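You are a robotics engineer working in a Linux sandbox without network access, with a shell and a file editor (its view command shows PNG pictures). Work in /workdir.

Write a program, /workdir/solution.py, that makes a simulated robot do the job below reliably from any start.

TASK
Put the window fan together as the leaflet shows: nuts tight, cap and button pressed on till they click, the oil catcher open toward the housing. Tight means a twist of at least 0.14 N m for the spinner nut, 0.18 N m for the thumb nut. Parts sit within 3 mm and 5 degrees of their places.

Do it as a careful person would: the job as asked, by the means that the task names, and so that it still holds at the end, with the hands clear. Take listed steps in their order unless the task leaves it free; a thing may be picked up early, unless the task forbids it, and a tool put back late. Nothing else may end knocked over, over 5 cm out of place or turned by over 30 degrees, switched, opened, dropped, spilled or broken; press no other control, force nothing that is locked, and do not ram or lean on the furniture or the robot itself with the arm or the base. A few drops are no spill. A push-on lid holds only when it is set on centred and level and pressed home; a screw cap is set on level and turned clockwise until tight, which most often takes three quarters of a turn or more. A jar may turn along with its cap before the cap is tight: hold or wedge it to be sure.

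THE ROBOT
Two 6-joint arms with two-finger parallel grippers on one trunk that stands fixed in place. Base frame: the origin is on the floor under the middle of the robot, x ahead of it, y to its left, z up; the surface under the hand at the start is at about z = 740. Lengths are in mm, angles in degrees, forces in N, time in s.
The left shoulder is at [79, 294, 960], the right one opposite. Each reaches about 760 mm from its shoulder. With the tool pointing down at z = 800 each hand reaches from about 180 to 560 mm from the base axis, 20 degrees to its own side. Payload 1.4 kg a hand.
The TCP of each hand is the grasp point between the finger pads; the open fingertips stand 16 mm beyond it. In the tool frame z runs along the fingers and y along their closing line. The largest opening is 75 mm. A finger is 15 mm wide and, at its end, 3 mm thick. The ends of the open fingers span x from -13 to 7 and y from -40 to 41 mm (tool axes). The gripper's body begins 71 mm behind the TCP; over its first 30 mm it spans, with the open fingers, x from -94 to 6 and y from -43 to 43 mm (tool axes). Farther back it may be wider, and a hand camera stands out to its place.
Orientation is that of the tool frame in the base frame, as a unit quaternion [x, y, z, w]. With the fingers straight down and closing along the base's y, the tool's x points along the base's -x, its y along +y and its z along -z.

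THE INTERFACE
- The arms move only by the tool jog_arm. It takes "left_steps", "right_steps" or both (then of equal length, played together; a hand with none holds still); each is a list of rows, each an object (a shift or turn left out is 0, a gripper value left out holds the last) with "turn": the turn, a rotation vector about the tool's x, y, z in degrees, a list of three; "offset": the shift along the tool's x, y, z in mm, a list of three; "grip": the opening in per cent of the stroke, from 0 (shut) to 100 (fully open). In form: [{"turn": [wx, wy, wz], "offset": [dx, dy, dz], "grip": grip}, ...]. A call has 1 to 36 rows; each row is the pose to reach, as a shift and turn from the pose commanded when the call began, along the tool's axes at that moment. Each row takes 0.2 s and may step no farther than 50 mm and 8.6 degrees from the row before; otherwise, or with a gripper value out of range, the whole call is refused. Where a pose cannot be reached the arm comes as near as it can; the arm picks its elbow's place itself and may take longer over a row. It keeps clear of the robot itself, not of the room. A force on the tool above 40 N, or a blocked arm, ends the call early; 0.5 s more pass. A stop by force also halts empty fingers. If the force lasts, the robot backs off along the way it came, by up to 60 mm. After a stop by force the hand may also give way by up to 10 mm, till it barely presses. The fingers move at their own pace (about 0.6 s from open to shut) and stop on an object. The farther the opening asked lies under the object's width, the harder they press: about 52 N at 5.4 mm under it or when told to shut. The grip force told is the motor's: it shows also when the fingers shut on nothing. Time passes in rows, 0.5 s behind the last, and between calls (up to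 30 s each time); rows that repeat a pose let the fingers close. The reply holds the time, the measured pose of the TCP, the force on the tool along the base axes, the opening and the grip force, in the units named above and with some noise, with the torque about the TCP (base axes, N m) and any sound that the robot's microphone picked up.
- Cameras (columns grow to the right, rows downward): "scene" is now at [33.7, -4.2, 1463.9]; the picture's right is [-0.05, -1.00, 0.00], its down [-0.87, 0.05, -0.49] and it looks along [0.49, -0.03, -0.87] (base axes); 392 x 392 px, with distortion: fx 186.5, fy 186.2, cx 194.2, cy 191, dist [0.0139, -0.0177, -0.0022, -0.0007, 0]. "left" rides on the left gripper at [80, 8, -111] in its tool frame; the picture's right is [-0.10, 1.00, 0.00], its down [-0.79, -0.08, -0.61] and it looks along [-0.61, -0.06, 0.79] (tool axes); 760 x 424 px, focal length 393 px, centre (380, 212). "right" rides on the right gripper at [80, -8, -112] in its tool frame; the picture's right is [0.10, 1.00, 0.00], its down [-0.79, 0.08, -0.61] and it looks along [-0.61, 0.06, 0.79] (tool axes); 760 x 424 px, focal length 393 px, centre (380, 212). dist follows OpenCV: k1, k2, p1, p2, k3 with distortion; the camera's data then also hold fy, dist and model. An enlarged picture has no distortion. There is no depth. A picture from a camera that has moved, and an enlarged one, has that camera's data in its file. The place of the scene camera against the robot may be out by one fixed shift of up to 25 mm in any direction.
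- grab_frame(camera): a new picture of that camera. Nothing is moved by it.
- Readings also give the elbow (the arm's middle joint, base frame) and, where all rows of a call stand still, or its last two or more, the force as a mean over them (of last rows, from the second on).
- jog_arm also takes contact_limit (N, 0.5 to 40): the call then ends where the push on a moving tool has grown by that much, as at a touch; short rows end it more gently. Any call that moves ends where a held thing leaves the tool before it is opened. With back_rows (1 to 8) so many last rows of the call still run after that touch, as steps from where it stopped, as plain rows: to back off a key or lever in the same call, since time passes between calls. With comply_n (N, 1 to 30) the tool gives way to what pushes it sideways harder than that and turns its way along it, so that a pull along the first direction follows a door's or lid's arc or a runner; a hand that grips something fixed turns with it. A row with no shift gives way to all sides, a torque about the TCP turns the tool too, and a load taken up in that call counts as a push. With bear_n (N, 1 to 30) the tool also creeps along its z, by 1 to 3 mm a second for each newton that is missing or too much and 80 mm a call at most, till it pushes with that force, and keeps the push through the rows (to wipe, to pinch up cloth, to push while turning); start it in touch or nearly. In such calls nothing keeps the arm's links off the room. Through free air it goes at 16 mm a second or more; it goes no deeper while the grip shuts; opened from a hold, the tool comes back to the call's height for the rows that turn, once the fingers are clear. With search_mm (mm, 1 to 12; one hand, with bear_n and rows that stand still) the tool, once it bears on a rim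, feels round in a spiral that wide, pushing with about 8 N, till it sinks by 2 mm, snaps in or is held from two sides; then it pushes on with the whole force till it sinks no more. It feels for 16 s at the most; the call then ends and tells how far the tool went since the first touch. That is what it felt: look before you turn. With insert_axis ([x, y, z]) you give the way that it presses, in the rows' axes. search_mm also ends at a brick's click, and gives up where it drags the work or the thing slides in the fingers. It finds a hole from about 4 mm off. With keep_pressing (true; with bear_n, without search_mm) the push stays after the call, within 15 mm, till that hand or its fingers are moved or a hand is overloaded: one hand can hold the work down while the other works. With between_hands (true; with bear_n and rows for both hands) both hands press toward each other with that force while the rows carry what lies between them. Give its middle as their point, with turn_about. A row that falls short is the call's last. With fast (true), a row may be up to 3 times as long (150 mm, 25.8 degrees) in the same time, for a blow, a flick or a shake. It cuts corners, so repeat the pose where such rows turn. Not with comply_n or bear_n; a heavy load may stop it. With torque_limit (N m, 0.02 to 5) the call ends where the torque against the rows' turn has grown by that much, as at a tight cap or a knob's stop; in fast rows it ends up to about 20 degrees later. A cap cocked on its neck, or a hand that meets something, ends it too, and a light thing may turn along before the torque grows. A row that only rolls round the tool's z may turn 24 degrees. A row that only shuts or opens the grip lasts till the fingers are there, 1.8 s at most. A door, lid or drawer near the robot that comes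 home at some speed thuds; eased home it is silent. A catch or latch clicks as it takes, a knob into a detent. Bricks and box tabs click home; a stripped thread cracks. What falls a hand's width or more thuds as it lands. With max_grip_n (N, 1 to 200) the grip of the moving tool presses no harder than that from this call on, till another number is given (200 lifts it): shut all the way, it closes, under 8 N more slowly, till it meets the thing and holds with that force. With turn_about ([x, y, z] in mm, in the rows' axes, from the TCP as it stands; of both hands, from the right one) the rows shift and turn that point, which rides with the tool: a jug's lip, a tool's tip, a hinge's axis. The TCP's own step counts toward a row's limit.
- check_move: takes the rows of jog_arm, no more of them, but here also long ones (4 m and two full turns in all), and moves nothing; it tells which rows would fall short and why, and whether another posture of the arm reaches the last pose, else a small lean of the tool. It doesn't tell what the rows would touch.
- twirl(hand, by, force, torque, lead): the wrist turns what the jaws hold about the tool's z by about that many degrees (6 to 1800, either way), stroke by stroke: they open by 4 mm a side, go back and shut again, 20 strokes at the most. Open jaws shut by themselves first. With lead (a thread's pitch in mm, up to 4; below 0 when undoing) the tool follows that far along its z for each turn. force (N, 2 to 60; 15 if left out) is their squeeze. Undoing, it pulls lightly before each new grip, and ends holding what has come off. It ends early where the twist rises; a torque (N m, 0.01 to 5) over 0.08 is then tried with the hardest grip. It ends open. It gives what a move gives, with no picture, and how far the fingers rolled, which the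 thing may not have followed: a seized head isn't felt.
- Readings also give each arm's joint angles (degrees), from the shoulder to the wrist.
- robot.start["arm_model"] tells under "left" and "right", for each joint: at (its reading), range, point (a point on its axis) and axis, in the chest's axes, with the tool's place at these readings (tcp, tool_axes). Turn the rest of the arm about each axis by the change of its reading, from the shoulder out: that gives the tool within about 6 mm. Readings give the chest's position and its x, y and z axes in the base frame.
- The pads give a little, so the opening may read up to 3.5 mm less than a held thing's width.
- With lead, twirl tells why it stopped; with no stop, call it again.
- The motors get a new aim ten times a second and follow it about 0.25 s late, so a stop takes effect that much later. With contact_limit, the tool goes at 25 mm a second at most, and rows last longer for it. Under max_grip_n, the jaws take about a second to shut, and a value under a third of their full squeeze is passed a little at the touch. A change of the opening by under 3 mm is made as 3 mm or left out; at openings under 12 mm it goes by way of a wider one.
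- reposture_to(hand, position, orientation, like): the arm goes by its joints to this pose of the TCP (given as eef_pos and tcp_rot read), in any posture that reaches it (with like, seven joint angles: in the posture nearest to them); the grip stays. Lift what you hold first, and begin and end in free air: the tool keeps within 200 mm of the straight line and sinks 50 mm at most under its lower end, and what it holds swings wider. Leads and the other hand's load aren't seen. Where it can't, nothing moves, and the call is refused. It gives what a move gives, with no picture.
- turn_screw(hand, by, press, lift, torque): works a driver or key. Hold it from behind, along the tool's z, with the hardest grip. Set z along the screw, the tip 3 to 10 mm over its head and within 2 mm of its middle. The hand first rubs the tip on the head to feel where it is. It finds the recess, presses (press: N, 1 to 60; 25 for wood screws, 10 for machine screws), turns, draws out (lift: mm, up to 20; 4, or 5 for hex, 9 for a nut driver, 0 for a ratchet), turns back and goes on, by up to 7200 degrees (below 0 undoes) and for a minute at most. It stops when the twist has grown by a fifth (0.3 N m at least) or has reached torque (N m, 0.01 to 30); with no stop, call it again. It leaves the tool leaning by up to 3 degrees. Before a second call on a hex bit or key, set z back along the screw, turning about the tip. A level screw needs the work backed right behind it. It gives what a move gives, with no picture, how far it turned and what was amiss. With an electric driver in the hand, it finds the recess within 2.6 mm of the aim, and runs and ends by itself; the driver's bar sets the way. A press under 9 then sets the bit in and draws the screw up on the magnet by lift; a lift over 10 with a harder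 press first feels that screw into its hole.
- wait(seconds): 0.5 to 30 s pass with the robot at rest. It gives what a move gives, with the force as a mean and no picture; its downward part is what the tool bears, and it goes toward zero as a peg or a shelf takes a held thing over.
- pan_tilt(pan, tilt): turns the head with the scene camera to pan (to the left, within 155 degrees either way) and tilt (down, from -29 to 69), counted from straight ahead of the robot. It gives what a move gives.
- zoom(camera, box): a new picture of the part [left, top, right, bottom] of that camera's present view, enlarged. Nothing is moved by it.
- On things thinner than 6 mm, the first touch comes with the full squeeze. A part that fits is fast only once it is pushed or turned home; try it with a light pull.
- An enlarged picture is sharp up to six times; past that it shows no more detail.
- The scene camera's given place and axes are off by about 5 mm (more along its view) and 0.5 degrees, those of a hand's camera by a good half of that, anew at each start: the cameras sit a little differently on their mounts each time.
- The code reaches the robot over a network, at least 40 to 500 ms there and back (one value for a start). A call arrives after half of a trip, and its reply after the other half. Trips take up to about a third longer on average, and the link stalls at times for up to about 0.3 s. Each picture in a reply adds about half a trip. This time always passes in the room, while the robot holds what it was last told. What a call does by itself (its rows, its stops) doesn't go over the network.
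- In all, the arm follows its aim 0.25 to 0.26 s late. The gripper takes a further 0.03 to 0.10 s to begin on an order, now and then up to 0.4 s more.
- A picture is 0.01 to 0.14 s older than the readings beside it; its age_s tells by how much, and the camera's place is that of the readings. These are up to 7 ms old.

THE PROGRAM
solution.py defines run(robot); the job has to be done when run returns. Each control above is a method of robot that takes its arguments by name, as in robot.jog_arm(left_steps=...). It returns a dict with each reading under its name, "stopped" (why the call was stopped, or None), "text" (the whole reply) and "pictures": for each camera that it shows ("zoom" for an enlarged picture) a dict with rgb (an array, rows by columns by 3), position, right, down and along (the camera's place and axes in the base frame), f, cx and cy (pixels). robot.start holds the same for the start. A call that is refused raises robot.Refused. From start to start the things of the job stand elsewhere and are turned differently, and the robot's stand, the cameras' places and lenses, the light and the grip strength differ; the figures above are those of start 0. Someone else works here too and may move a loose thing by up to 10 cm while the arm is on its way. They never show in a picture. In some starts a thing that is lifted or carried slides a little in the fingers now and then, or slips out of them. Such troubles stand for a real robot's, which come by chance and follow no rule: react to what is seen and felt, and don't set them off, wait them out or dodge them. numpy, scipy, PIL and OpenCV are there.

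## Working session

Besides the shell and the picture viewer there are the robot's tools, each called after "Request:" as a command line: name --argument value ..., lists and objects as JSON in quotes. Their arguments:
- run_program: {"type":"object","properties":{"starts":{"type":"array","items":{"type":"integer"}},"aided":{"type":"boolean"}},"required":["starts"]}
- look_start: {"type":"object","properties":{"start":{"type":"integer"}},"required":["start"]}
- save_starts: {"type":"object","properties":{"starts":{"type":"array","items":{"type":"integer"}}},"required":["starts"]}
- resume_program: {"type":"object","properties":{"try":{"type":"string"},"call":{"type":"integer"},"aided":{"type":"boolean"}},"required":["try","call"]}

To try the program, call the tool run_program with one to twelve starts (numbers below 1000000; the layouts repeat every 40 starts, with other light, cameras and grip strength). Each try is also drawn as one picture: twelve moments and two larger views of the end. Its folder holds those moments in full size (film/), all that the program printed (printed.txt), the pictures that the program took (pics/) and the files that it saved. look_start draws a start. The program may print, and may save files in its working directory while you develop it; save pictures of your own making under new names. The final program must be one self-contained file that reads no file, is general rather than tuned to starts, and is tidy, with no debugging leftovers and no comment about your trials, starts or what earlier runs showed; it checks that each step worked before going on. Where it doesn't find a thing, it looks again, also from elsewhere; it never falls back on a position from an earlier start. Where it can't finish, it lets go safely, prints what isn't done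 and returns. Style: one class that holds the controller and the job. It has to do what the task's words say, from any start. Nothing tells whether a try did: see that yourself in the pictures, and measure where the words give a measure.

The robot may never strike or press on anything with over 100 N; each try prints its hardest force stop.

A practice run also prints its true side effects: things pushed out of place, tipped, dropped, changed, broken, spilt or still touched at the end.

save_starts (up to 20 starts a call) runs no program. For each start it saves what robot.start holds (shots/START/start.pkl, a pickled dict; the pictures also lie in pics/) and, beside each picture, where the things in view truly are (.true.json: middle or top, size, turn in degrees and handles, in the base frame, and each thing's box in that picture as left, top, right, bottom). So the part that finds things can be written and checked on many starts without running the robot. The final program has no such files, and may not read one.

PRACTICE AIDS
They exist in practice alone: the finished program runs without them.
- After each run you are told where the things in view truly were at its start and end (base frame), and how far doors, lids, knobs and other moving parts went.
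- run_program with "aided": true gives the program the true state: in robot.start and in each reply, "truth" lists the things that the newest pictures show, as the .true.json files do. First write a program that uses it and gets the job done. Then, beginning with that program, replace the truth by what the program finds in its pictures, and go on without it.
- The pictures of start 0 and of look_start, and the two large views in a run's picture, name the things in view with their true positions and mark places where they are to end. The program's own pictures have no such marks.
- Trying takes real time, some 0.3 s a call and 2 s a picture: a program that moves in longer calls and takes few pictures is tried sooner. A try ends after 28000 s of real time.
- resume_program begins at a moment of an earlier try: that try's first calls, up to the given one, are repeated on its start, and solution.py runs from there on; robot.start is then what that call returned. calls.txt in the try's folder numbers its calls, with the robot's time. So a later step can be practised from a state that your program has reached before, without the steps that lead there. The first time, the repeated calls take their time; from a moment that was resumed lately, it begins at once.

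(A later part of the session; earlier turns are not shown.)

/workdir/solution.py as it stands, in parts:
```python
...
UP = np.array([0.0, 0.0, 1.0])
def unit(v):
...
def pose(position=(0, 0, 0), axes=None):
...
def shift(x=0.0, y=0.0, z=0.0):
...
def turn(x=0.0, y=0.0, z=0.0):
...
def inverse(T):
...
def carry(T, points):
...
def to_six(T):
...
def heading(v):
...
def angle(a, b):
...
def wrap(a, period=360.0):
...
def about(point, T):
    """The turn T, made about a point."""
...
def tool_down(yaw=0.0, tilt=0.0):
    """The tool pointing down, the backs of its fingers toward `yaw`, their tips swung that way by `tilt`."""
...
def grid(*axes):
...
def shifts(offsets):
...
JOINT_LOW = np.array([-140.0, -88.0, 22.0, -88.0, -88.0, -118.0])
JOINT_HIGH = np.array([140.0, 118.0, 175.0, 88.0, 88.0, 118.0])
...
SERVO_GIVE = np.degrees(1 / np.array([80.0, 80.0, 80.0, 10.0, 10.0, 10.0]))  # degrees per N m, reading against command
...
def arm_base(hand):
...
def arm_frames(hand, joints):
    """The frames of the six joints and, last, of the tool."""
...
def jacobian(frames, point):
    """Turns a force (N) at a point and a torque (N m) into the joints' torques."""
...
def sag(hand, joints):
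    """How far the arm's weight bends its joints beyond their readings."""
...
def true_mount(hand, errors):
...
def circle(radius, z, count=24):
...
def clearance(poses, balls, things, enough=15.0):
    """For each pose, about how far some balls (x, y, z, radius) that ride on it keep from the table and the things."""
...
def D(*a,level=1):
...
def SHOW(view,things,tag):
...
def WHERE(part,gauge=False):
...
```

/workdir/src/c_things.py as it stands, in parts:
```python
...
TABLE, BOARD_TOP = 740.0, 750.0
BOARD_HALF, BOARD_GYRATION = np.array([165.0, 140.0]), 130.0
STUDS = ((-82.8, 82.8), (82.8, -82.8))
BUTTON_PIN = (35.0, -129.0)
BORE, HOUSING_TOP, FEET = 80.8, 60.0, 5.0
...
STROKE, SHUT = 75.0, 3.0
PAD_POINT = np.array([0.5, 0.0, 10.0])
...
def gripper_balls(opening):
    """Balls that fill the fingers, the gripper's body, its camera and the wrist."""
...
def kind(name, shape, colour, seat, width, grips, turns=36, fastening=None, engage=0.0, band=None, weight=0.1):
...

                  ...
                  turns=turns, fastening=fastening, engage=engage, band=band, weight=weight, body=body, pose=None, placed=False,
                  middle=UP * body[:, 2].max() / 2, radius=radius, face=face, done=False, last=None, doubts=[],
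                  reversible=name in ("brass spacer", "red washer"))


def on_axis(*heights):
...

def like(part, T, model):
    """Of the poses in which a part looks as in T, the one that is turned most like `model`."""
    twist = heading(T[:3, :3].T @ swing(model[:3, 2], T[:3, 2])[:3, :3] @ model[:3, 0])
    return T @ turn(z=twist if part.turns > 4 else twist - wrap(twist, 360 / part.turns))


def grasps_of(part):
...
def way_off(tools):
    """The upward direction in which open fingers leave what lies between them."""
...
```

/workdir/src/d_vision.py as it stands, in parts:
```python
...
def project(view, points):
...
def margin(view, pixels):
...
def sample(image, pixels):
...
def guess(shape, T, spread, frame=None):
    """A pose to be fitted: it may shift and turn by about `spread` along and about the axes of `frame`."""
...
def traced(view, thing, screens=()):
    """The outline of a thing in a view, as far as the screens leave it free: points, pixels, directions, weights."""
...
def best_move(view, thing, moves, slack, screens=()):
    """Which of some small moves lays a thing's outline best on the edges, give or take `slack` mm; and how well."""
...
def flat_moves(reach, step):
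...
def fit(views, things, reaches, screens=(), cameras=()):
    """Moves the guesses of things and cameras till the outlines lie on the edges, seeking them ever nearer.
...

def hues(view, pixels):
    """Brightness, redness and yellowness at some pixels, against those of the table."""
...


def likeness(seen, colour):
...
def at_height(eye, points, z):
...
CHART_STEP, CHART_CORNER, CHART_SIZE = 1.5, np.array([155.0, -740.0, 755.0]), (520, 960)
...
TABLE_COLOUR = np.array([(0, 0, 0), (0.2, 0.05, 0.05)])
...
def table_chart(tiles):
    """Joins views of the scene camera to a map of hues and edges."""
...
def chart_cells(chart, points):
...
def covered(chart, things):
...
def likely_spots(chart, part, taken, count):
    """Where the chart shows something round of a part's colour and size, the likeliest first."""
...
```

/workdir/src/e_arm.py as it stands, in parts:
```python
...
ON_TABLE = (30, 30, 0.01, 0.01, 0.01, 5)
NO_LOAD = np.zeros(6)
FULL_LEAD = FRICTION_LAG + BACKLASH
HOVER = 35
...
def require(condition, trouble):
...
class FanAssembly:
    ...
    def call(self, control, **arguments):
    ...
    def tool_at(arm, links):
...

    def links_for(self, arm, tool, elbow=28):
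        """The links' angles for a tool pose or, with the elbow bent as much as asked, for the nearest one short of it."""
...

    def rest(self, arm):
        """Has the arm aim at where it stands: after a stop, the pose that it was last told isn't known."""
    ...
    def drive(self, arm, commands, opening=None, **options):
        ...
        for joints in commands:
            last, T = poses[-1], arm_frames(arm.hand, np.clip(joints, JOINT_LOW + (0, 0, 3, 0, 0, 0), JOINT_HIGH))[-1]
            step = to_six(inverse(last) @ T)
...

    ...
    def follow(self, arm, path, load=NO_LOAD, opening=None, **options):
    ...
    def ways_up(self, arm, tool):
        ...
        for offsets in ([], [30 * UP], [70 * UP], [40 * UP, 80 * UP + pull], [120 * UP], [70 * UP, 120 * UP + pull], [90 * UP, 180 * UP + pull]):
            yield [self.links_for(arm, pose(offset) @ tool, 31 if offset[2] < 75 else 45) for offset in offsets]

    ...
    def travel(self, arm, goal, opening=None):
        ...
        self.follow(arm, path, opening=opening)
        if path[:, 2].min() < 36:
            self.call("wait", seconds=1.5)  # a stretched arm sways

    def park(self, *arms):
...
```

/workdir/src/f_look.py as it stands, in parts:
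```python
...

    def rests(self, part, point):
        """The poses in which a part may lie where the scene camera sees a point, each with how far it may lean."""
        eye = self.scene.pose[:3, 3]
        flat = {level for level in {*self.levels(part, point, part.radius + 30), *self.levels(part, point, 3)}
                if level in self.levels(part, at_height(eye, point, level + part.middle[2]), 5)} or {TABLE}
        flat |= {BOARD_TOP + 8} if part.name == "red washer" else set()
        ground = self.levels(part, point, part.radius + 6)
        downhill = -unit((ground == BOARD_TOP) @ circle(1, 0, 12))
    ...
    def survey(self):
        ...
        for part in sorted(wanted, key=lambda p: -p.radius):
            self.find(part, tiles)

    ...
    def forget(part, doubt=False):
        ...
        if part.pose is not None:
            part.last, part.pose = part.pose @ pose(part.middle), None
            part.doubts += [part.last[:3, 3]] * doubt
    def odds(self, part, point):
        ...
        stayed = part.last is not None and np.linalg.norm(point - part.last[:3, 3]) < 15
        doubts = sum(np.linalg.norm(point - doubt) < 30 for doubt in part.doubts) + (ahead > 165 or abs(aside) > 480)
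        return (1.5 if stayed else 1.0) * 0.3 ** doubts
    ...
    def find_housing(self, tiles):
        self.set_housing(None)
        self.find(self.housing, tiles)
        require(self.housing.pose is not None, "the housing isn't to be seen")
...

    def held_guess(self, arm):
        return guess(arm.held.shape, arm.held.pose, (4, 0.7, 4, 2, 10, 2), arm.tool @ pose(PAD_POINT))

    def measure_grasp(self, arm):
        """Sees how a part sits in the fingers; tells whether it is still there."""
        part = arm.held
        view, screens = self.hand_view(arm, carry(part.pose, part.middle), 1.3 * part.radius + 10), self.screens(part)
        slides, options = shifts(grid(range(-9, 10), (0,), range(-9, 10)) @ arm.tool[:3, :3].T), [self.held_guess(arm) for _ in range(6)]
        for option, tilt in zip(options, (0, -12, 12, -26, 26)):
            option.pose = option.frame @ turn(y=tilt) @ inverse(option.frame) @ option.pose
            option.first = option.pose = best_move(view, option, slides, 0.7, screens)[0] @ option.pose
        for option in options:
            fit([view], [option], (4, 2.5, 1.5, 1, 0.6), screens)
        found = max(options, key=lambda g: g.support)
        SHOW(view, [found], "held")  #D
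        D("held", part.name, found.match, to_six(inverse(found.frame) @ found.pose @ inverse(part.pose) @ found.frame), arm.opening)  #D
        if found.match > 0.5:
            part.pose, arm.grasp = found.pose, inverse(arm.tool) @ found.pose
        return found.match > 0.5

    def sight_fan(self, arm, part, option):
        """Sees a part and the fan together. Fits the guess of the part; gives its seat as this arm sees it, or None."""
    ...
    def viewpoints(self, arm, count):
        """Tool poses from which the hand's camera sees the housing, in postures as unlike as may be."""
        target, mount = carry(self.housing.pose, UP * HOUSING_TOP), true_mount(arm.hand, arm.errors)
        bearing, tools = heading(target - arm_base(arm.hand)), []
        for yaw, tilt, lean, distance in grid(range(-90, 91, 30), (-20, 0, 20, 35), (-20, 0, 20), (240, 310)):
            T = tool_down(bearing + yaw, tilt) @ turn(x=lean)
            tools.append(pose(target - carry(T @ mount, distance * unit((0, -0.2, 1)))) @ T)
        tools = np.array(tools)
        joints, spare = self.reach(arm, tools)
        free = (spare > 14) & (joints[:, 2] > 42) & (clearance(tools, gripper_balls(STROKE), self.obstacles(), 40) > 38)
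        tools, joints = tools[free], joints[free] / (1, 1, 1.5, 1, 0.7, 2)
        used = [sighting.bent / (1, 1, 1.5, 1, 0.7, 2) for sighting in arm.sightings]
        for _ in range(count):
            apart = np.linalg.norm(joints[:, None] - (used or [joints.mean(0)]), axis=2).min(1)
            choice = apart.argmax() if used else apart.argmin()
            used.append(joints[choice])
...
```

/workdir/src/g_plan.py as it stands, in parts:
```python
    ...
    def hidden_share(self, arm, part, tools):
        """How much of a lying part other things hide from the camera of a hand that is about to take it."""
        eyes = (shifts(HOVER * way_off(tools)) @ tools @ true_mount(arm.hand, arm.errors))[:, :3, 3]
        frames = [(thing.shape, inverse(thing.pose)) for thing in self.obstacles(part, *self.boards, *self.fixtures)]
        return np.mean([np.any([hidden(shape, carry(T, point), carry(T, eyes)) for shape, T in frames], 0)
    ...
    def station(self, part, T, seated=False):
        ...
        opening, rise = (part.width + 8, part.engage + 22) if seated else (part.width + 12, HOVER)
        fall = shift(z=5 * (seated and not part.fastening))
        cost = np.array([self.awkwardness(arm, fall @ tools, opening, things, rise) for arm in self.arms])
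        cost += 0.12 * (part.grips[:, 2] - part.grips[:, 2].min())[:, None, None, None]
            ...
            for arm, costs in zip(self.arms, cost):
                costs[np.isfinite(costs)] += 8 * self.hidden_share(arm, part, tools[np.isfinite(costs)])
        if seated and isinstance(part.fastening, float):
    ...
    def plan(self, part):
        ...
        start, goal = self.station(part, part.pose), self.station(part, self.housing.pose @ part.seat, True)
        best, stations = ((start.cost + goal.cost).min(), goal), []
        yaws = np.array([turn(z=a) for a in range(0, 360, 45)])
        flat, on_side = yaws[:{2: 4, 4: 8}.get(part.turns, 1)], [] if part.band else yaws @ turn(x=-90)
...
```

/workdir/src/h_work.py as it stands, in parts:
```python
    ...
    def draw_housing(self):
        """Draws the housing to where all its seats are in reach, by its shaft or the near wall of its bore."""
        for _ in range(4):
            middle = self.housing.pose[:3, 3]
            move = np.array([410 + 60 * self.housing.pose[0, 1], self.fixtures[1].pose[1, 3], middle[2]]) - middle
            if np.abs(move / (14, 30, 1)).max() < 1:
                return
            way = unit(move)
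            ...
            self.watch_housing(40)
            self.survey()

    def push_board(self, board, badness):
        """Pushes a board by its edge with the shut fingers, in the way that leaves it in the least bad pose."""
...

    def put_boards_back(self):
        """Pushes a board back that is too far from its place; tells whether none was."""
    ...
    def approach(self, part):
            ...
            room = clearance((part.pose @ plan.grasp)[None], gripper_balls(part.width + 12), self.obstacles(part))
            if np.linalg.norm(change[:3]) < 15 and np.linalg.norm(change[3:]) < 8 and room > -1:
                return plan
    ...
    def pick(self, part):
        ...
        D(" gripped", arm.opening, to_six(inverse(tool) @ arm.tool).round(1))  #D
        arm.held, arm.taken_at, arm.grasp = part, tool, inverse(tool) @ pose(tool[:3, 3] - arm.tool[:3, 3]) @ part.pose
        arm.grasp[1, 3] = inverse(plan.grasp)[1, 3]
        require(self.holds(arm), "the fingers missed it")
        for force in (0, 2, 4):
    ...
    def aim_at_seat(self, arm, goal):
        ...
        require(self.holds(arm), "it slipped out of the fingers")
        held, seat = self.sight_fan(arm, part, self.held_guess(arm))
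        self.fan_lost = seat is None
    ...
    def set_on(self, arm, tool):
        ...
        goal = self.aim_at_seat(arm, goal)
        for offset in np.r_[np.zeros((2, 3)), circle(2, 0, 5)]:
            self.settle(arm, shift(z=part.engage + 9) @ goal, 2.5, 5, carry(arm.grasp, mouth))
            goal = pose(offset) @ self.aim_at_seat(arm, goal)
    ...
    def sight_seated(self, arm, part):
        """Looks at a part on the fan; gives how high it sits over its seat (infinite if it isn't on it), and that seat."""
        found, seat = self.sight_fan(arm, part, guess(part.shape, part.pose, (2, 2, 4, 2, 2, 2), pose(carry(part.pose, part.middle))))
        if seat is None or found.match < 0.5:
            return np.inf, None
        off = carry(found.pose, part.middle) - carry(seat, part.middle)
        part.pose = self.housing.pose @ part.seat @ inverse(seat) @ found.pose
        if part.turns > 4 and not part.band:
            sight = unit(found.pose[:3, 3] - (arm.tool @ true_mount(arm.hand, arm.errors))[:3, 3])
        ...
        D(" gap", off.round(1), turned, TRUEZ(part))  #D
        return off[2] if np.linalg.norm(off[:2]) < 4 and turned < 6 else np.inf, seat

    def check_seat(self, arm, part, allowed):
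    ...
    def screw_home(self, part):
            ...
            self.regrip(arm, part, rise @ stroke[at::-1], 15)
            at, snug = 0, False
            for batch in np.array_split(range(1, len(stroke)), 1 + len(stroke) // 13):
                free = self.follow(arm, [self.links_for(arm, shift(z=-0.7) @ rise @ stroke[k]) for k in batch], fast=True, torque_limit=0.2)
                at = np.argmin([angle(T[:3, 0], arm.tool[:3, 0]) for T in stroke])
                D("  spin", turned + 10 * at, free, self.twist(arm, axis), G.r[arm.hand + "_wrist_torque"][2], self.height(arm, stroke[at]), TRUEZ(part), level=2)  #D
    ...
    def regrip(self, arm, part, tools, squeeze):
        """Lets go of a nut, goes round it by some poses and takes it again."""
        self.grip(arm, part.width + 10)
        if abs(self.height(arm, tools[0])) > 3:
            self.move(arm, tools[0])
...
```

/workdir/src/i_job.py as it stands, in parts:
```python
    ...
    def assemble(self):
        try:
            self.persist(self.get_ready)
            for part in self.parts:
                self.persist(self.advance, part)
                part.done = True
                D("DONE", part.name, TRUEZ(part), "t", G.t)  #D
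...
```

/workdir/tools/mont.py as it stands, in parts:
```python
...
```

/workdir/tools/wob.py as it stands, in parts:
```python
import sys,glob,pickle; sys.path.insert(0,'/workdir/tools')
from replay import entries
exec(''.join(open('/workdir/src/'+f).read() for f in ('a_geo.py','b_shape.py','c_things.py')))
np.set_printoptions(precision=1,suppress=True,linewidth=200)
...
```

```bash
cd /workdir; sed -n 175,225p src/d_vision.py; sed -n 1,94p src/a_geo.py | grep -A1 -E '^def |^import|^from' | grep -v '^--' | cut -c1-140; cat tools/sub.py; grep -E '^(645|1218)\. +spot speed' runs/016_start15/dbg.txt
```

```text
        pixels = project(tile, points)
        own = margin(tile, pixels) > best
        best[own] = margin(tile, pixels[own])
        chart.hues[own] = hues(tile, pixels)[own]
        chart.edges[own] = edge_field(sample(tile.image, pixels), 0.5)[own]
    return chart


def chart_cells(chart, points):
    return np.rint((at_height(chart.eye, points, CHART_CORNER[2]) - CHART_CORNER)[..., :2] / CHART_STEP).astype(np.int32)


def covered(chart, things):
    mask = np.zeros(CHART_SIZE, np.uint8)
    for thing in things:
        for solid in thing.shape.solids:
            cv2.fillConvexPoly(mask, cv2.convexHull(chart_cells(chart, carry(thing.pose, solid.points))[:, ::-1].copy()), 1)
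    return cv2.dilate(mask, np.ones((3, 3))) > 0


def likely_spots(chart, part, taken, count):
    """Where the chart shows something round of a part's colour and size, the likeliest first."""
    size = int(1.5 * part.radius / CHART_STEP)
    rows, columns = np.mgrid[-size:size + 1, -size:size + 1] * CHART_STEP
    radius, bearing = np.hypot(rows, columns), 2 * np.arctan2(rows, columns)
    face, rim = (np.float32((radius >= low) & (radius <= high)) for low, high in (
        part.band or (0, part.radius), part.band or (0.7 * part.radius, 1.4 * part.radius)))
    colour = cv2.filter2D(likeness(chart.hues, part.colour) * np.float32(1 - 0.8 * taken), -1, face / face.sum())
    roundness = sum(cv2.filter2D(chart.edges[..., k], -1, rim * wave(bearing) / rim.sum()) for k, wave in enumerate((np.cos, np.sin)))
    score = colour * (1.0 if part.name == "fan wheel" else roundness.clip(0))
    top = score.max()
    for _ in range(count):
        spot = chart.points[np.unravel_index(score.argmax(), CHART_SIZE)]
        if score.max() > 0.15 * top:
            yield spot
        score[np.linalg.norm(chart.points - spot, axis=2) < 1.6 * part.radius] = 0


def rest_turns(part):
    """The ways in which a part may lie, each with the degrees by which it may lean off that."""
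    about_axis = {1: range(0, 360, 6), 2: range(0, 180, 4), 4: range(0, 90, 15)}.get(part.turns, (0,))
    ways = [(turn(z=a), 0.01 if part.turns == 1 else 4.0 if part.band else 0.7) for a in about_axis]
    if part.band:
        return ways + [(turn(*tilt), 3.0) for tilt in circle(7, 0, 6) if part.turns > 4]
    ways += [(turn(z=a) @ turn(y=180), 0.7) for a in about_axis if not part.reversible]
    if part.turns == 4:
        return ways + [(turn(z=a) @ turn(y=90), 5.0) for a in range(0, 360, 15)]
    leans = (25, 45, 90) if part.middle[2] > part.radius / 4 else (25, 45)
    return ways + [(turn(z=a) @ turn(y=lean), 10.0) for a in range(0, 360, 30) for lean in leans]


import contextlib
import functools
import itertools
import re
from types import SimpleNamespace as Record

import cv2
import numpy as np
from scipy.optimize import least_squares
from scipy.spatial import ConvexHull
from scipy.spatial.transform import Rotation

def unit(v):
    v = np.asarray(v, float)
def pose(position=(0, 0, 0), axes=None):
    T = np.eye(4)
def shift(x=0.0, y=0.0, z=0.0):
    return pose((x, y, z))
def turn(x=0.0, y=0.0, z=0.0):
    return pose(axes=cv2.Rodrigues(np.radians(np.array([x, y, z], float)))[0])
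def inverse(T):
    return pose(-T[:3, :3].T @ T[:3, 3], T[:3, :3].T)
def carry(T, points):
    return np.asarray(points, float) @ T[:3, :3].T + T[:3, 3]
def from_six(v):
    """The pose of a shift and a rotation vector."""
def to_six(T):
    return np.r_[T[:3, 3], Rotation.from_matrix(T[:3, :3]).as_rotvec(degrees=True)]
def heading(v):
    return np.degrees(np.arctan2(v[1], v[0]))
def angle(a, b):
    return np.degrees(np.arccos(np.clip(unit(a) @ unit(b), -1, 1)))
def wrap(a, period=360.0):
    return (a + period / 2) % period - period / 2
def swing(a, b):
    """The shortest turn that takes direction a to direction b."""
def about(point, T):
    """The turn T, made about a point."""
def between(A, B, part):
    return A @ from_six(to_six(inverse(A) @ B) * part)
def tool_down(yaw=0.0, tilt=0.0):
    """The tool pointing down, the backs of its fingers toward `yaw`, their tips swung that way by `tilt`."""
def grid(*axes):
    return np.array(list(itertools.product(*axes)), float)
# usage from python: from sub import sub ; sub(file, old, new)
def sub(f,old,new):
    f='/workdir/src/'+f if '/' not in f else f
    s=open(f).read(); assert s.count(old)==1,(f,s.count(old),old[:80]); open(f,'w').write(s.replace(old,new))
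def fn(f,name,new):
    "replace a whole def"
    import re
    f='/workdir/src/'+f; s=open(f).read(); m=re.search(r'^( *)(@staticmethod\n *)?def '+name+r'\(.*\n((\1 .*|)\n)*',s,re.M); assert m,name
    old=m.group(0); tail=old[len(old.rstrip('\n')):]
    open(f,'w').write(s[:m.start()]+(new.strip('\n')+tail if new.strip() else '')+s[m.end():])
645.   spot speed button [552.13 -229.03] match 0.76 colour 0.10
645.   spot speed button [185. -398.] match 0.59 colour 0.33
645.   spot speed button [398. -305.] match 0.42 colour 0.22
645.   spot speed button [161. 487.] match 0.40 colour 0.22
645.   spot speed button [185. -347.] match 0.52 colour 0.31
1218.   spot speed button [183.44 -397.85] match 0.54 colour 0.35
1218.   spot speed button [185. -371.] match 0.54 colour 0.35
1218.   spot speed button [185. -342.5] match 0.57 colour 0.33
1218.   spot speed button [743. -240.5] match 0.45 colour 0.29
```

```bash
cd /workdir; python3 tools/mont.py tmp/m.png 2 1.3 runs/016_start15/o1255_end.jpg runs/016_start13/o0998_end.jpg
```

```text
(no output)
```

View /workdir/tmp/m.png

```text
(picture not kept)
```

```bash
cd /workdir; cp solution.py old/sol016.py; cp -r src old/src016; cat > tmp/p.py <<'E'
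import sys; sys.path.insert(0,'/workdir/tools')
from sub import sub,fn
# --- things
fn('c_things.py','like','''
def like(part, T, model):
    """Of the poses in which a part looks as in T, the one that is turned most like `model`."""
    twist = heading(T[:3, :3].T @ model[:3, 1]) - 90
    return T @ turn(z=twist if part.turns > 4 else twist - wrap(twist, 360 / part.turns))
''')
sub('c_things.py','done=False, last=None, doubts=[],','done=False, sure=False, last=None, doubts=[],')
sub('c_things.py','STUDS = (','WASHER_REST = np.array([110.0, -105.0, 18.0])  # the top of a boss on a board\nSTUDS = (')
# --- arm
fn('e_arm.py','links_for','''
    def links_for(self, arm, tool, elbow=38):
        """The links' angles for a tool pose. A stretched arm sways, so the elbow stays bent and the tool leans out a little more."""
        joints = self.reach(arm, tool)[0]
        links = joints - sag(arm.hand, joints)
        if links[2] < elbow:
            links += (elbow - links[2]) * np.array([0, -0.5, 1, -0.5, 0, 0])
            miss = carry(tool, PAD_POINT) - carry(self.tool_at(arm, links), PAD_POINT)
            rates = np.radians(1000 * self.levers(arm, links)[[0, 1, 3], :3])
            links[[0, 1, 3]] += np.linalg.lstsq(rates.T, miss * 20 / max(20, np.linalg.norm(miss)), rcond=0.05)[0]
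        return np.clip(links, JOINT_LOW + 1 - arm.errors[:6].clip(max=0), JOINT_HIGH - 1 - arm.errors[:6].clip(0))
''')
fn('e_arm.py','strains','''
    @staticmethod
    def levers(arm, links):
        frames = arm_frames(arm.hand, links + arm.errors[:6])
        return jacobian(frames, carry(frames[-1], PAD_POINT))

    def strains(self, arm, links):
        """Turns a load that the fingertips put on something into how far the joints' aims must run ahead."""
        return SERVO_GIVE[:, None] * self.levers(arm, links)
''')
sub('e_arm.py','JOINT_LOW + (0, 0, 3, 0, 0, 0)','JOINT_LOW + (0, 0, 11, 0, 0, 0)')
sub('e_arm.py','31 if offset[2] < 75 else 45','38 if offset[2] < 75 else 45')
sub('e_arm.py','''        if path[:, 2].min() < 36:
            self.call("wait", seconds=1.5)  # a stretched arm sways
''','''        if path[-5:, 2].min() < 43:
            self.call("wait", seconds=1.5)
''')
# --- looking
sub('f_look.py','''    def rests(self, part, point):
        """The poses in which a part may lie where the scene camera sees a point, each with how far it may lean."""
        eye = self.scene.pose[:3, 3]
''','''    def rests(self, part, point, eye):
        """The poses in which a part may lie where a point is seen from the eye, each with how far it may lean."""
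''')
sub('f_look.py','''        flat |= {BOARD_TOP + 8} if part.name == "red washer" else set()
''','''        for boss in (carry(board.pose, WASHER_REST) for board in self.boards if part.name == "red washer"):
            flat = {boss[2]} if np.linalg.norm(at_height(eye, point, boss[2]) - boss) < 15 else flat
''')
sub('f_look.py','self.find(part, tiles)','self.find(part, tiles, self.chart)')
sub('f_look.py','self.find(self.housing, tiles)','self.find(self.housing, tiles, self.chart)')
sub('f_look.py','part.last, part.pose = part.pose @ pose(part.middle), None','part.last, part.pose, part.sure = part.pose @ pose(part.middle), None, False')
sub('f_look.py','(ahead > 165 or abs(aside) > 480)','(ahead > 165 or abs(aside) > 480 or point[0] < 200)')
fn('f_look.py','find','''
    def find(self, part, tiles, chart):
        """Seeks a part on some views and the chart made of them."""
        taken, best, T = covered(chart, self.obstacles(*self.boards, self.fixtures[0])), 0.0, None
        spots = list(likely_spots(chart, part, taken, 2 if part.band else 4))
        if part.last is not None:
            last = at_height(chart.eye, part.last[:3, 3], CHART_CORNER[2])
            spots = [last, *(spot for spot in spots if np.linalg.norm(spot - last) > 0.4 * min(part.radius, 30))]
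        for spot in spots:
            view = max(tiles, key=lambda tile: margin(tile, project(tile, spot)))
            found = self.locate(view, part, self.rests(part, spot, chart.eye), 15 if part.band else part.radius / 2, 3)
            face = carry(found.pose, part.middle + part.face)
            cells = chart_cells(chart, face).clip(0, np.subtract(CHART_SIZE, 1))
            colour = (likeness(hues(view, project(view, face)[None])[0], part.colour) * (1 - 0.7 * taken[tuple(cells.T)])).mean()
            score = colour * found.match ** 2
            D("  spot", part.name, spot[:2], "match", found.match, "colour", colour, level=2)  #D
            if score > 0.1 and score * self.odds(part, face.mean(0)) > max(best, 0.04):
                best, T = score * self.odds(part, face.mean(0)), found.pose
        part.pose = self.right_way_round(part, T) if best and part.turns == 4 else T
        D("found", part.name, best, WHERE(part), level=2 - (best < 0.2))  #D
''')
fn('f_look.py','inspect','''
    def views_of(self, arm, target, distances):
        """Tool poses in free air from which a hand's camera looks at a point, and the joint angles for them."""
        mount, bearing, tools = true_mount(arm.hand, arm.errors), heading(target - arm_base(arm.hand)), []
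        for yaw, tilt, lean, distance in grid(range(-90, 91, 30), (-20, 0, 20, 35), (-20, 0, 20), distances):
            T = tool_down(bearing + yaw, tilt) @ turn(x=lean)
            tools.append(pose(target - carry(T @ mount, distance * unit((0, -0.2, 1)))) @ T)
        tools = np.array(tools)
        joints, spare = self.reach(arm, tools)
        free = (spare > 14) & (joints[:, 2] > 42) & (clearance(tools, gripper_balls(STROKE), self.obstacles(), 40) > 38)
        return tools[free], joints[free]

    def look_at(self, part, distances):
        """Takes a hand's camera to where it has a free, slanting view of a part's face; gives that arm."""
        middle, options = carry(part.pose, part.middle), []
        for arm in self.arms:
            tools, joints = self.views_of(arm, middle, distances)
            sights = middle - (tools @ true_mount(arm.hand, arm.errors))[:, :3, 3]
            costs = (8 * self.hidden_share(arm, part, tools) + 6 * np.abs(np.abs(unit(sights) @ part.pose[:3, 2]) - 0.75)
                     + np.linalg.norm(sights, axis=1) / 100 + np.abs(joints[:, [0, 4, 5]]).sum(1) / 150)
            options += [(cost, arm, tool) for cost, tool in zip(costs, tools)]
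        require(options, "no hand's camera gets a view of it")
        _, arm, tool = min(options, key=lambda option: option[0])
        D("look", arm.hand, _, self.reach(arm, tool)[0].round())  #D
        self.make_way(arm)
        self.travel(arm, tool, STROKE)
        return arm

    def search(self, part):
        """Seeks a part with the scene camera, then with the hands' cameras: where it last was and behind the housing."""
        self.survey()
        places = [self.housing.pose[:3, 3] + (150, aside, 0) for aside in (90, -90)]
        for place in places if part.last is None else [np.r_[part.last[:2, 3], BOARD_TOP], *places]:
            if part.pose is None:
                part.pose = pose(place)
                try:
                    view = self.hand_view(self.look_at(part, (300, 380)))
                finally:
                    part.pose = None
                bare = project(view, self.chart.points[likeness(self.chart.hues, TABLE_COLOUR) > 0.5][::50])
                view.table = np.median(sample(view.rgb, np.r_[bare[margin(view, bare) > 0], [view.centre]][None])[0], 0)
                self.find(part, [view], table_chart([view]))
        if part.pose is None:
            part.doubts.clear()
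            raise RuntimeError("it isn't to be seen")

    def inspect(self, arm, part):
        """Looks closely at a lying part with a hand's camera, and a little wider if it doesn't show."""
        middle = carry(part.pose, part.middle)
        sight = unit(middle - (arm.tool @ true_mount(arm.hand, arm.errors))[:3, 3])

        def telling(T):
            """The catcher's open side can't be told from its back at a glancing angle."""
            return part.turns != 4 or abs(T[:3, 2] @ sight) > 0.45

        for reach in (8, 24):
            view = self.hand_view(arm, middle, reach + (37 if part.name == "fan wheel" else 1.5 * part.radius + 6))
            if part.band:
                found = self.locate(view, part, [(move @ part.pose, 3.0) for move in flat_moves(reach, reach)], reach / 2, 9)
            else:
                tipped = [(about(middle, turn(*tilt)) @ part.pose, 10.0) for tilt in circle(18, 0, 6)]
                rests = [rest for rest in (*tipped, *self.rests(part, middle, self.chart.eye)) if telling(rest[0])]
                found = self.locate(view, part, [(part.pose, 3.0), *rests], reach, 6)
            free = guess(part.shape, found.pose, (5, 5, 5, 10, 10, 10), pose(carry(found.pose, part.middle)))
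            fit([view], [free], (3, 2, 2, 1.3, 1.1 * (1.5 if part.band else 1)), self.screens(part))
            D("  free", found.support, free.support, free.step.round(1), level=2)  #D
            found = free if free.support > 1.08 * found.support and telling(free.pose) else found
            SHOW(view, [found], "inspect")  #D
            if found.match > 0.65:
                part.pose, part.sure = like(part, found.pose, part.pose), part.sure or telling(found.pose)
                D("inspect", part.name, found.match, WHERE(part))  #D
                return
            D("MISS", part.name, found.match)  #D
        self.forget(part, doubt=True)
        raise RuntimeError("it isn't where it was")
''')
fn('f_look.py','held_guess','''
    @staticmethod
    def held_guesses(arm, tilts=()):
        """The held part as it is thought to sit, and slid or tilted in the fingers. A small one keeps its distance from the camera."""
        part, frame = arm.held, arm.tool @ pose(PAD_POINT) @ turn(y=-33)
        moves = [*shifts(on_axis(0, -3, -6, -9, 3)), *(frame @ turn(y=tilt) @ inverse(frame) for tilt in tilts)]
        return [guess(part.shape, move @ part.pose, (4, 0.7, 4 if part.band else 0.1, 2, 10, 2), frame) for move in moves]
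''')
fn('f_look.py','measure_grasp','''
    def measure_grasp(self, arm):
        """Sees how a part sits in the fingers; tells whether it is still there."""
        part, options = arm.held, self.held_guesses(arm, (0, -12, 12, -26, 26))
        view, screens = self.hand_view(arm, carry(part.pose, part.middle), 1.3 * part.radius + 10), self.screens(part)
        slides = shifts(grid(range(-9, 10), (0,), range(-9, 10) if part.band else (0,)) @ options[0].frame[:3, :3].T)
        for option in options[-5:]:
            option.first = option.pose = best_move(view, option, slides, 0.7, screens)[0] @ option.pose
        found = likeliest(view, options, (4, 2.5, 1.5, 1, 0.7), screens)
        found = guess(part.shape, found.pose, (1, 0.7, 1, 2, 2, 2), found.frame)
        fit([view], [found], (0.6, 0.6), screens)
        SHOW(view, [found], "held")  #D
        D("held", part.name, found.match, to_six(inverse(found.frame) @ found.pose @ inverse(part.pose) @ found.frame), arm.opening)  #D
        if found.match > 0.5:
            part.pose, arm.grasp = found.pose, inverse(arm.tool) @ found.pose
        return found.match > 0.5
''')
fn('f_look.py','sight_fan','''
    def sight_fan(self, arm, part, options):
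        """Sees a part and the fan together. Gives the best of some guesses of the part, and its seat as this arm sees it or None."""
        middle, seat = carry(part.pose, part.middle), self.housing.pose @ part.seat
        mouth = carry(seat, part.middle * (part.turns == 4)) + UP * part.engage
        views = [self.hand_view(arm)] + [self.hand_view(arm, (mouth + middle) / 2, part.radius + 24) for _ in range(not part.band)]
        option = likeliest(views[-1], options, (4, 2.5, 1.5, 1), self.screens(part))
        things = [self.housing, *(other for other in self.parts if other.placed and other.turns == 2 and other is not part)]
        screens, fits = self.screens(part, *things), []
        for move in (np.eye(4), best_move(views[0], things[-1], flat_moves(12, 1.5), 1.5, [*screens, option])[0]):
            guesses = [guess(thing.shape, move @ thing.pose, (3, 3, 1, 0.2, 0.2, 1), pose(mouth)) for thing in things]
            fits.append([*guesses, guess(option.shape, option.pose, option.spread, option.frame)])
            fit(views, guesses, (5, 3), [*screens, option])
            fit(views, fits[-1], (2, 1.3, 1), screens)
        *guesses, found = max(fits, key=lambda guesses: sum(g.support for g in guesses) + 15 * (guesses is fits[0]))
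        base = guesses[-1 if part.name == "guard cap" else 0]
        for k, view in enumerate(views): SHOW(view, [found, *guesses], f"seat{k}")  #D
        D(" seat", *[x for g, t in zip(guesses, things) for x in (t.name[-5:], g.match, int(g.seen), to_six(pose(-mouth) @ g.pose @ inverse(t.pose) @ pose(mouth))[[0, 1, 2, 5]].round(1))], "part", found.match, to_six(inverse(found.frame) @ found.pose @ inverse(part.pose) @ found.frame).round(1))  #D
        base, thing = max(zip(guesses, things), key=lambda pair: pair[0].match + 0.25 * (pair[0] is base))
        if base.seen < 25:
            return found, seat
        return found, base.pose @ inverse(thing.pose) @ seat if base.match > 0.5 else None
''')
sub('d_vision.py','def hues(view, pixels):','''def likeliest(view, options, reaches, screens):
    """Fits some guesses of a thing one by one; gives the first, unless another is clearly better."""
    for option in options:
        fit([view], [option], reaches, screens)
    return max(options, key=lambda option: option.support * (1.1 if option is options[0] else 1.0))


def hues(view, pixels):''')
sub('f_look.py','''        target, mount = carry(self.housing.pose, UP * HOUSING_TOP), true_mount(arm.hand, arm.errors)
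        bearing, tools = heading(target - arm_base(arm.hand)), []
        for yaw, tilt, lean, distance in grid(range(-90, 91, 30), (-20, 0, 20, 35), (-20, 0, 20), (240, 310)):
            T = tool_down(bearing + yaw, tilt) @ turn(x=lean)
            tools.append(pose(target - carry(T @ mount, distance * unit((0, -0.2, 1)))) @ T)
        tools = np.array(tools)
        joints, spare = self.reach(arm, tools)
        free = (spare > 14) & (joints[:, 2] > 42) & (clearance(tools, gripper_balls(STROKE), self.obstacles(), 40) > 38)
        tools, joints = tools[free], joints[free] / (1, 1, 1.5, 1, 0.7, 2)
        used = [sighting.bent / (1, 1, 1.5, 1, 0.7, 2) for sighting in arm.sightings]
        for _ in range(count):
            apart = np.linalg.norm(joints[:, None] - (used or [joints.mean(0)]), axis=2).min(1)
''','''        tools, joints = self.views_of(arm, carry(self.housing.pose, UP * HOUSING_TOP), (240, 310))
        used = [sighting.bent for sighting in arm.sightings]
        for _ in range(min(count, len(tools))):
            apart = np.linalg.norm((joints[:, None] - (used or [joints.mean(0)])) / (1, 1, 1.5, 1, 0.7, 2), axis=2).min(1)
''')
# --- planning
sub('g_plan.py','''        """How much of a lying part other things hide from the camera of a hand that is about to take it."""
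        eyes = (shifts(HOVER * way_off(tools)) @ tools @ true_mount(arm.hand, arm.errors))[:, :3, 3]
''','''        """How much of a lying part other things hide from a hand's camera, for some tool poses."""
        eyes = (tools @ true_mount(arm.hand, arm.errors))[:, :3, 3]
''')
sub('g_plan.py','self.hidden_share(arm, part, tools[np.isfinite(costs)])','self.hidden_share(arm, part, shift(z=HOVER) @ tools[np.isfinite(costs)])')
sub('g_plan.py','''        fall = shift(z=5 * (seated and not part.fastening))
        cost = np.array([self.awkwardness(arm, fall @ tools,''','''        # A loose part may fall the last bit onto its seat, and beside a thin one the fingers may brush the ground.
        slack = shift(z=5 if seated and not part.fastening else 1.5 * (part.middle[2] < 3))
        cost = np.array([self.awkwardness(arm, slack @ tools,''')
sub('g_plan.py','''        best, stations = ((start.cost + goal.cost).min(), goal), []
''','''        due = part is next(other for other in self.parts if not other.done)
        best, stations = ((start.cost + goal.cost).min() if due else np.inf, goal), []
''')
# --- work
sub('h_work.py','''        for _ in range(4):
            plan = self.plan(part)
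''','''        for _ in range(4):
            if not part.sure and (part.turns == 4 or self.station(part, part.pose).cost.min() > 7):
                self.inspect(self.look_at(part, (190, 260, 340)), part)
            plan = self.plan(part)
''')
sub('h_work.py','np.linalg.norm(change[3:]) < 8 and room > -1:','np.linalg.norm(change[3:]) < 8 and room > -1.5 and part.sure:')
sub('h_work.py','''inverse(tool) @ pose(tool[:3, 3] - arm.tool[:3, 3]) @ part.pose
        arm.grasp[1, 3] = inverse(plan.grasp)[1, 3]
''','''inverse(arm.tool) @ part.pose
        arm.grasp[1, 3] -= carry(arm.grasp @ plan.grasp, PAD_POINT)[1]
''')
sub('h_work.py','self.sight_fan(arm, part, self.held_guess(arm))','self.sight_fan(arm, part, self.held_guesses(arm))')
sub('h_work.py','''        for offset in np.r_[np.zeros((2, 3)), circle(2, 0, 5)]:
''','''        for offset in carry(turn(z=heading(goal[:3, 1])), ((0, 0, 0), (0, 0, 0), (0, 2.5, 0), (0, -2.5, 0), (2, 0, 0), (-2, 0, 0), (0, 5, 0), (0, -5, 0))):
''')
sub('h_work.py','''        found, seat = self.sight_fan(arm, part, guess(part.shape, part.pose, (2, 2, 4, 2, 2, 2), pose(carry(part.pose, part.middle))))
''','''        home = like(part, self.housing.pose @ part.seat, part.pose)
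        found, seat = self.sight_fan(arm, part, [guess(part.shape, T, (2, 2, 4, 2, 2, 2), pose(carry(T, part.middle)))
                                                 for T in (part.pose, *(shifts(on_axis(0, 3, 6)) @ home))])
''')
sub('h_work.py','''        part.pose = self.housing.pose @ part.seat @ inverse(seat) @ found.pose
        if part.turns > 4''','''        if part.turns > 4''')
sub('h_work.py','''        return off[2] if np.linalg.norm(off[:2]) < 4 and turned < 6 else np.inf, seat
''','''        if np.linalg.norm(off[:2]) > 4 or turned > 6:
            return np.inf, seat
        part.pose = shift(z=off[2]) @ home
        return off[2], seat
''')
sub('h_work.py','''                free = self.follow(arm, [self.links_for(arm, shift(z=-0.7) @ rise @ stroke[k]) for k in batch], fast=True, torque_limit=0.2)
''','''                free = self.follow(arm, [self.links_for(arm, rise @ stroke[k]) for k in batch], BEARING, fast=True, torque_limit=0.2)
''')
sub('h_work.py','''            at, snug = 0, False
''','''            at, snug, arm.bias, arm.strain = 0, False, np.zeros(6), self.strains(arm, arm.links) @ BEARING
''')
sub('h_work.py','''        self.grip(arm, part.width + 10)
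        if abs(''','''        arm.strain = np.zeros(6)
        self.grip(arm, part.width + 10)
        if abs(''')
sub('e_arm.py','NO_LOAD = np.zeros(6)\n','NO_LOAD, BEARING = np.zeros(6), np.array([0, 0, -1.5, 0, 0, 0])\n')
sub('h_work.py','''    def put_boards_back(self):''','''    def make_room(self):
        """Takes a small part that lies close by the housing to a free spot; tells whether none did."""
        for part in self.parts[1:]:
            if part.pose is not None and not part.band:
                above = shift(*carry(part.pose, part.middle)[:2], TABLE + 45)
                if clearance(above[None], np.zeros((1, 4)), [self.housing], 45) < min(part.radius + 25, 44):
                    plan = self.pick(part)
                    self.put_down(plan.arm, plan.end)
                    return False
        return True

    def put_boards_back(self):''')
sub('i_job.py','''                self.survey()
                require(part.pose is not None, "it isn't to be seen")
''','''                self.search(part)
''')
sub('i_job.py','''            self.persist(self.get_ready)
''','''            self.persist(self.get_ready)
            with contextlib.suppress(RuntimeError):
                self.persist(self.make_room)
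''')
E
python3 tmp/p.py && tools/build.sh && python3 -c "import solution"; python3 - <<'E'
import json
for t in json.load(open('/workdir/shots/0/pics/000_scene.true.json')) if True else []:
    print(t if isinstance(t,str) else (t['name'],t.get('size')))
E
```

```text
1998 solution.py
time_s
things
```

```bash
cd /workdir; python3 - <<'E'
import json
print([(t['name'],t.get('size')) for t in json.load(open('/workdir/shots/0/pics/000_scene.true.json'))['things']])
E
cat > tmp/t1.py <<'E'
import sys; sys.path.insert(0,'/workdir/tools')
from bench import *
import re
ims=[]
for name in ('guard cap','spinner nut'):
  for st in (0,5,13):
    n=[int(l.split()[0]) for l in open(f'/workdir/runs/016_start{st}/dbg.txt') if 'inspect '+name in l][-1]
    s=load('016',st,n); p=[p for p in s.parts if p.name==name][0]; s.inspect(s.arm,p)
    v=s.hand_view(s.arm); c=project(v,carry(p.pose,p.middle)); k=2.0
    M=np.array([[k,0,225-k*c[0]],[0,k,225-k*c[1]]]); im=cv2.warpAffine(v.rgb[...,::-1].astype(np.uint8),M,(450,450),flags=cv2.INTER_CUBIC)
    for u in traced(v,p)[1][::2]: u=M@np.r_[u,1]; cv2.circle(im,(int(u[0]*16),int(u[1]*16)),14,(0,0,255),-1,cv2.LINE_AA,4)
    ims.append(im)
cv2.imwrite('/workdir/tmp/m.png',np.vstack([np.hstack(ims[:3]),np.hstack(ims[3:])]))
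E
python3 tmp/t1.py | cut -c1-150
```

```text
[('window fan housing', [210.0, 252.0, 119.0]), ('brass spacer', [22.0, 22.0, 12.0]), ('grease ring', [178.0, 178.0, 52.0]), ('fan wheel', [140.0, 140.0, 30.0]), ('red washer', [26.0, 26.0, 5.0]), ('fan guard', [193.0, 193.0, 60.0]), ('oil catcher', [50.0, 26.0, 50.0]), ('spinner nut', [32.0, 32.0, 26.0]), ('thumb nut', [27.0, 27.0, 16.0]), ('thumb nut', [27.0, 27.0, 16.0]), ('guard cap', [34.0, 34.0, 13.0]), ('speed button', [25.0, 25.0, 20.0]), ('fan wheel board', [280.0, 330.0, 22.0]), ('fan guard board', [280.0, 330.0, 10.0])]
796.   options 1/75:55,1.00 1/101:54,1.00 1/64:54,0.99
796.   free 54.60 54.73 [0. 0. -0. -0.1 -0. 0. ]
796 inspect guard cap 1.00 [ 336.7 -354.9 744.9] tilt 1 dir 75 yaw -0.0 | err [-0.1 -1.1 -1.1] tilt 0 yaw 89.0
781.   options 2/-6:55,0.99 1/18:55,0.98 1/11:54,0.99
781.   free 54.99 55.25 [0. 0. -0.1 0. -0. -0. ]
781 inspect guard cap 0.99 [ 437.1 -388.9 754.7] tilt 2 dir -6 yaw 0.0 | err [ 2.1 -1.3 -1.3] tilt 0 yaw -60.0
887.   options 1/58:56,0.97 1/57:56,0.96 2/58:56,0.96
887.   free 56.24 55.50 [0. -0. -0. -0. 0.1 -0. ]
887 inspect guard cap 0.97 [ 403.4 -498.6 755.6] tilt 1 dir 58 yaw 0.0 | err [ 2.8 -2.7 -0.4] tilt 0 yaw 140.0
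329.   options 1/148:39,0.85 1/146:39,0.85 1/157:39,0.84
329.   free 39.30 39.88 [-0.2 0.1 0.3 0.1 0. 0. ]
329 inspect spinner nut 0.85 [ 358.7 -197.2 755.2] tilt 1 dir 148 yaw 0.0 | err [-1.2 -0.3 2.2] tilt 0 yaw 22.0
358.   options 0/-21:53,0.83 0/-1:53,0.83 0/-7:53,0.83
358.   free 52.97 52.97 [-0. 0. 0.1 -0. 0. 0. ]
358 inspect spinner nut 0.83 [259.3 -57.9 754.9] tilt 0 dir -21 yaw -50.0 | err [-1.5 -0.7 1.9] tilt 0 yaw 89.0
417.   options 1/111:56,0.90 1/110:56,0.90 0/111:56,0.90
417.   free 55.77 56.18 [-0.1 0. 0.2 -0.1 0. -0. ]
417 inspect spinner nut 0.90 [ 505. -438.5 765.6] tilt 1 dir 111 yaw -0.0 | err [ 0.7 -0.9 2.6] tilt 0 yaw 111.0
```

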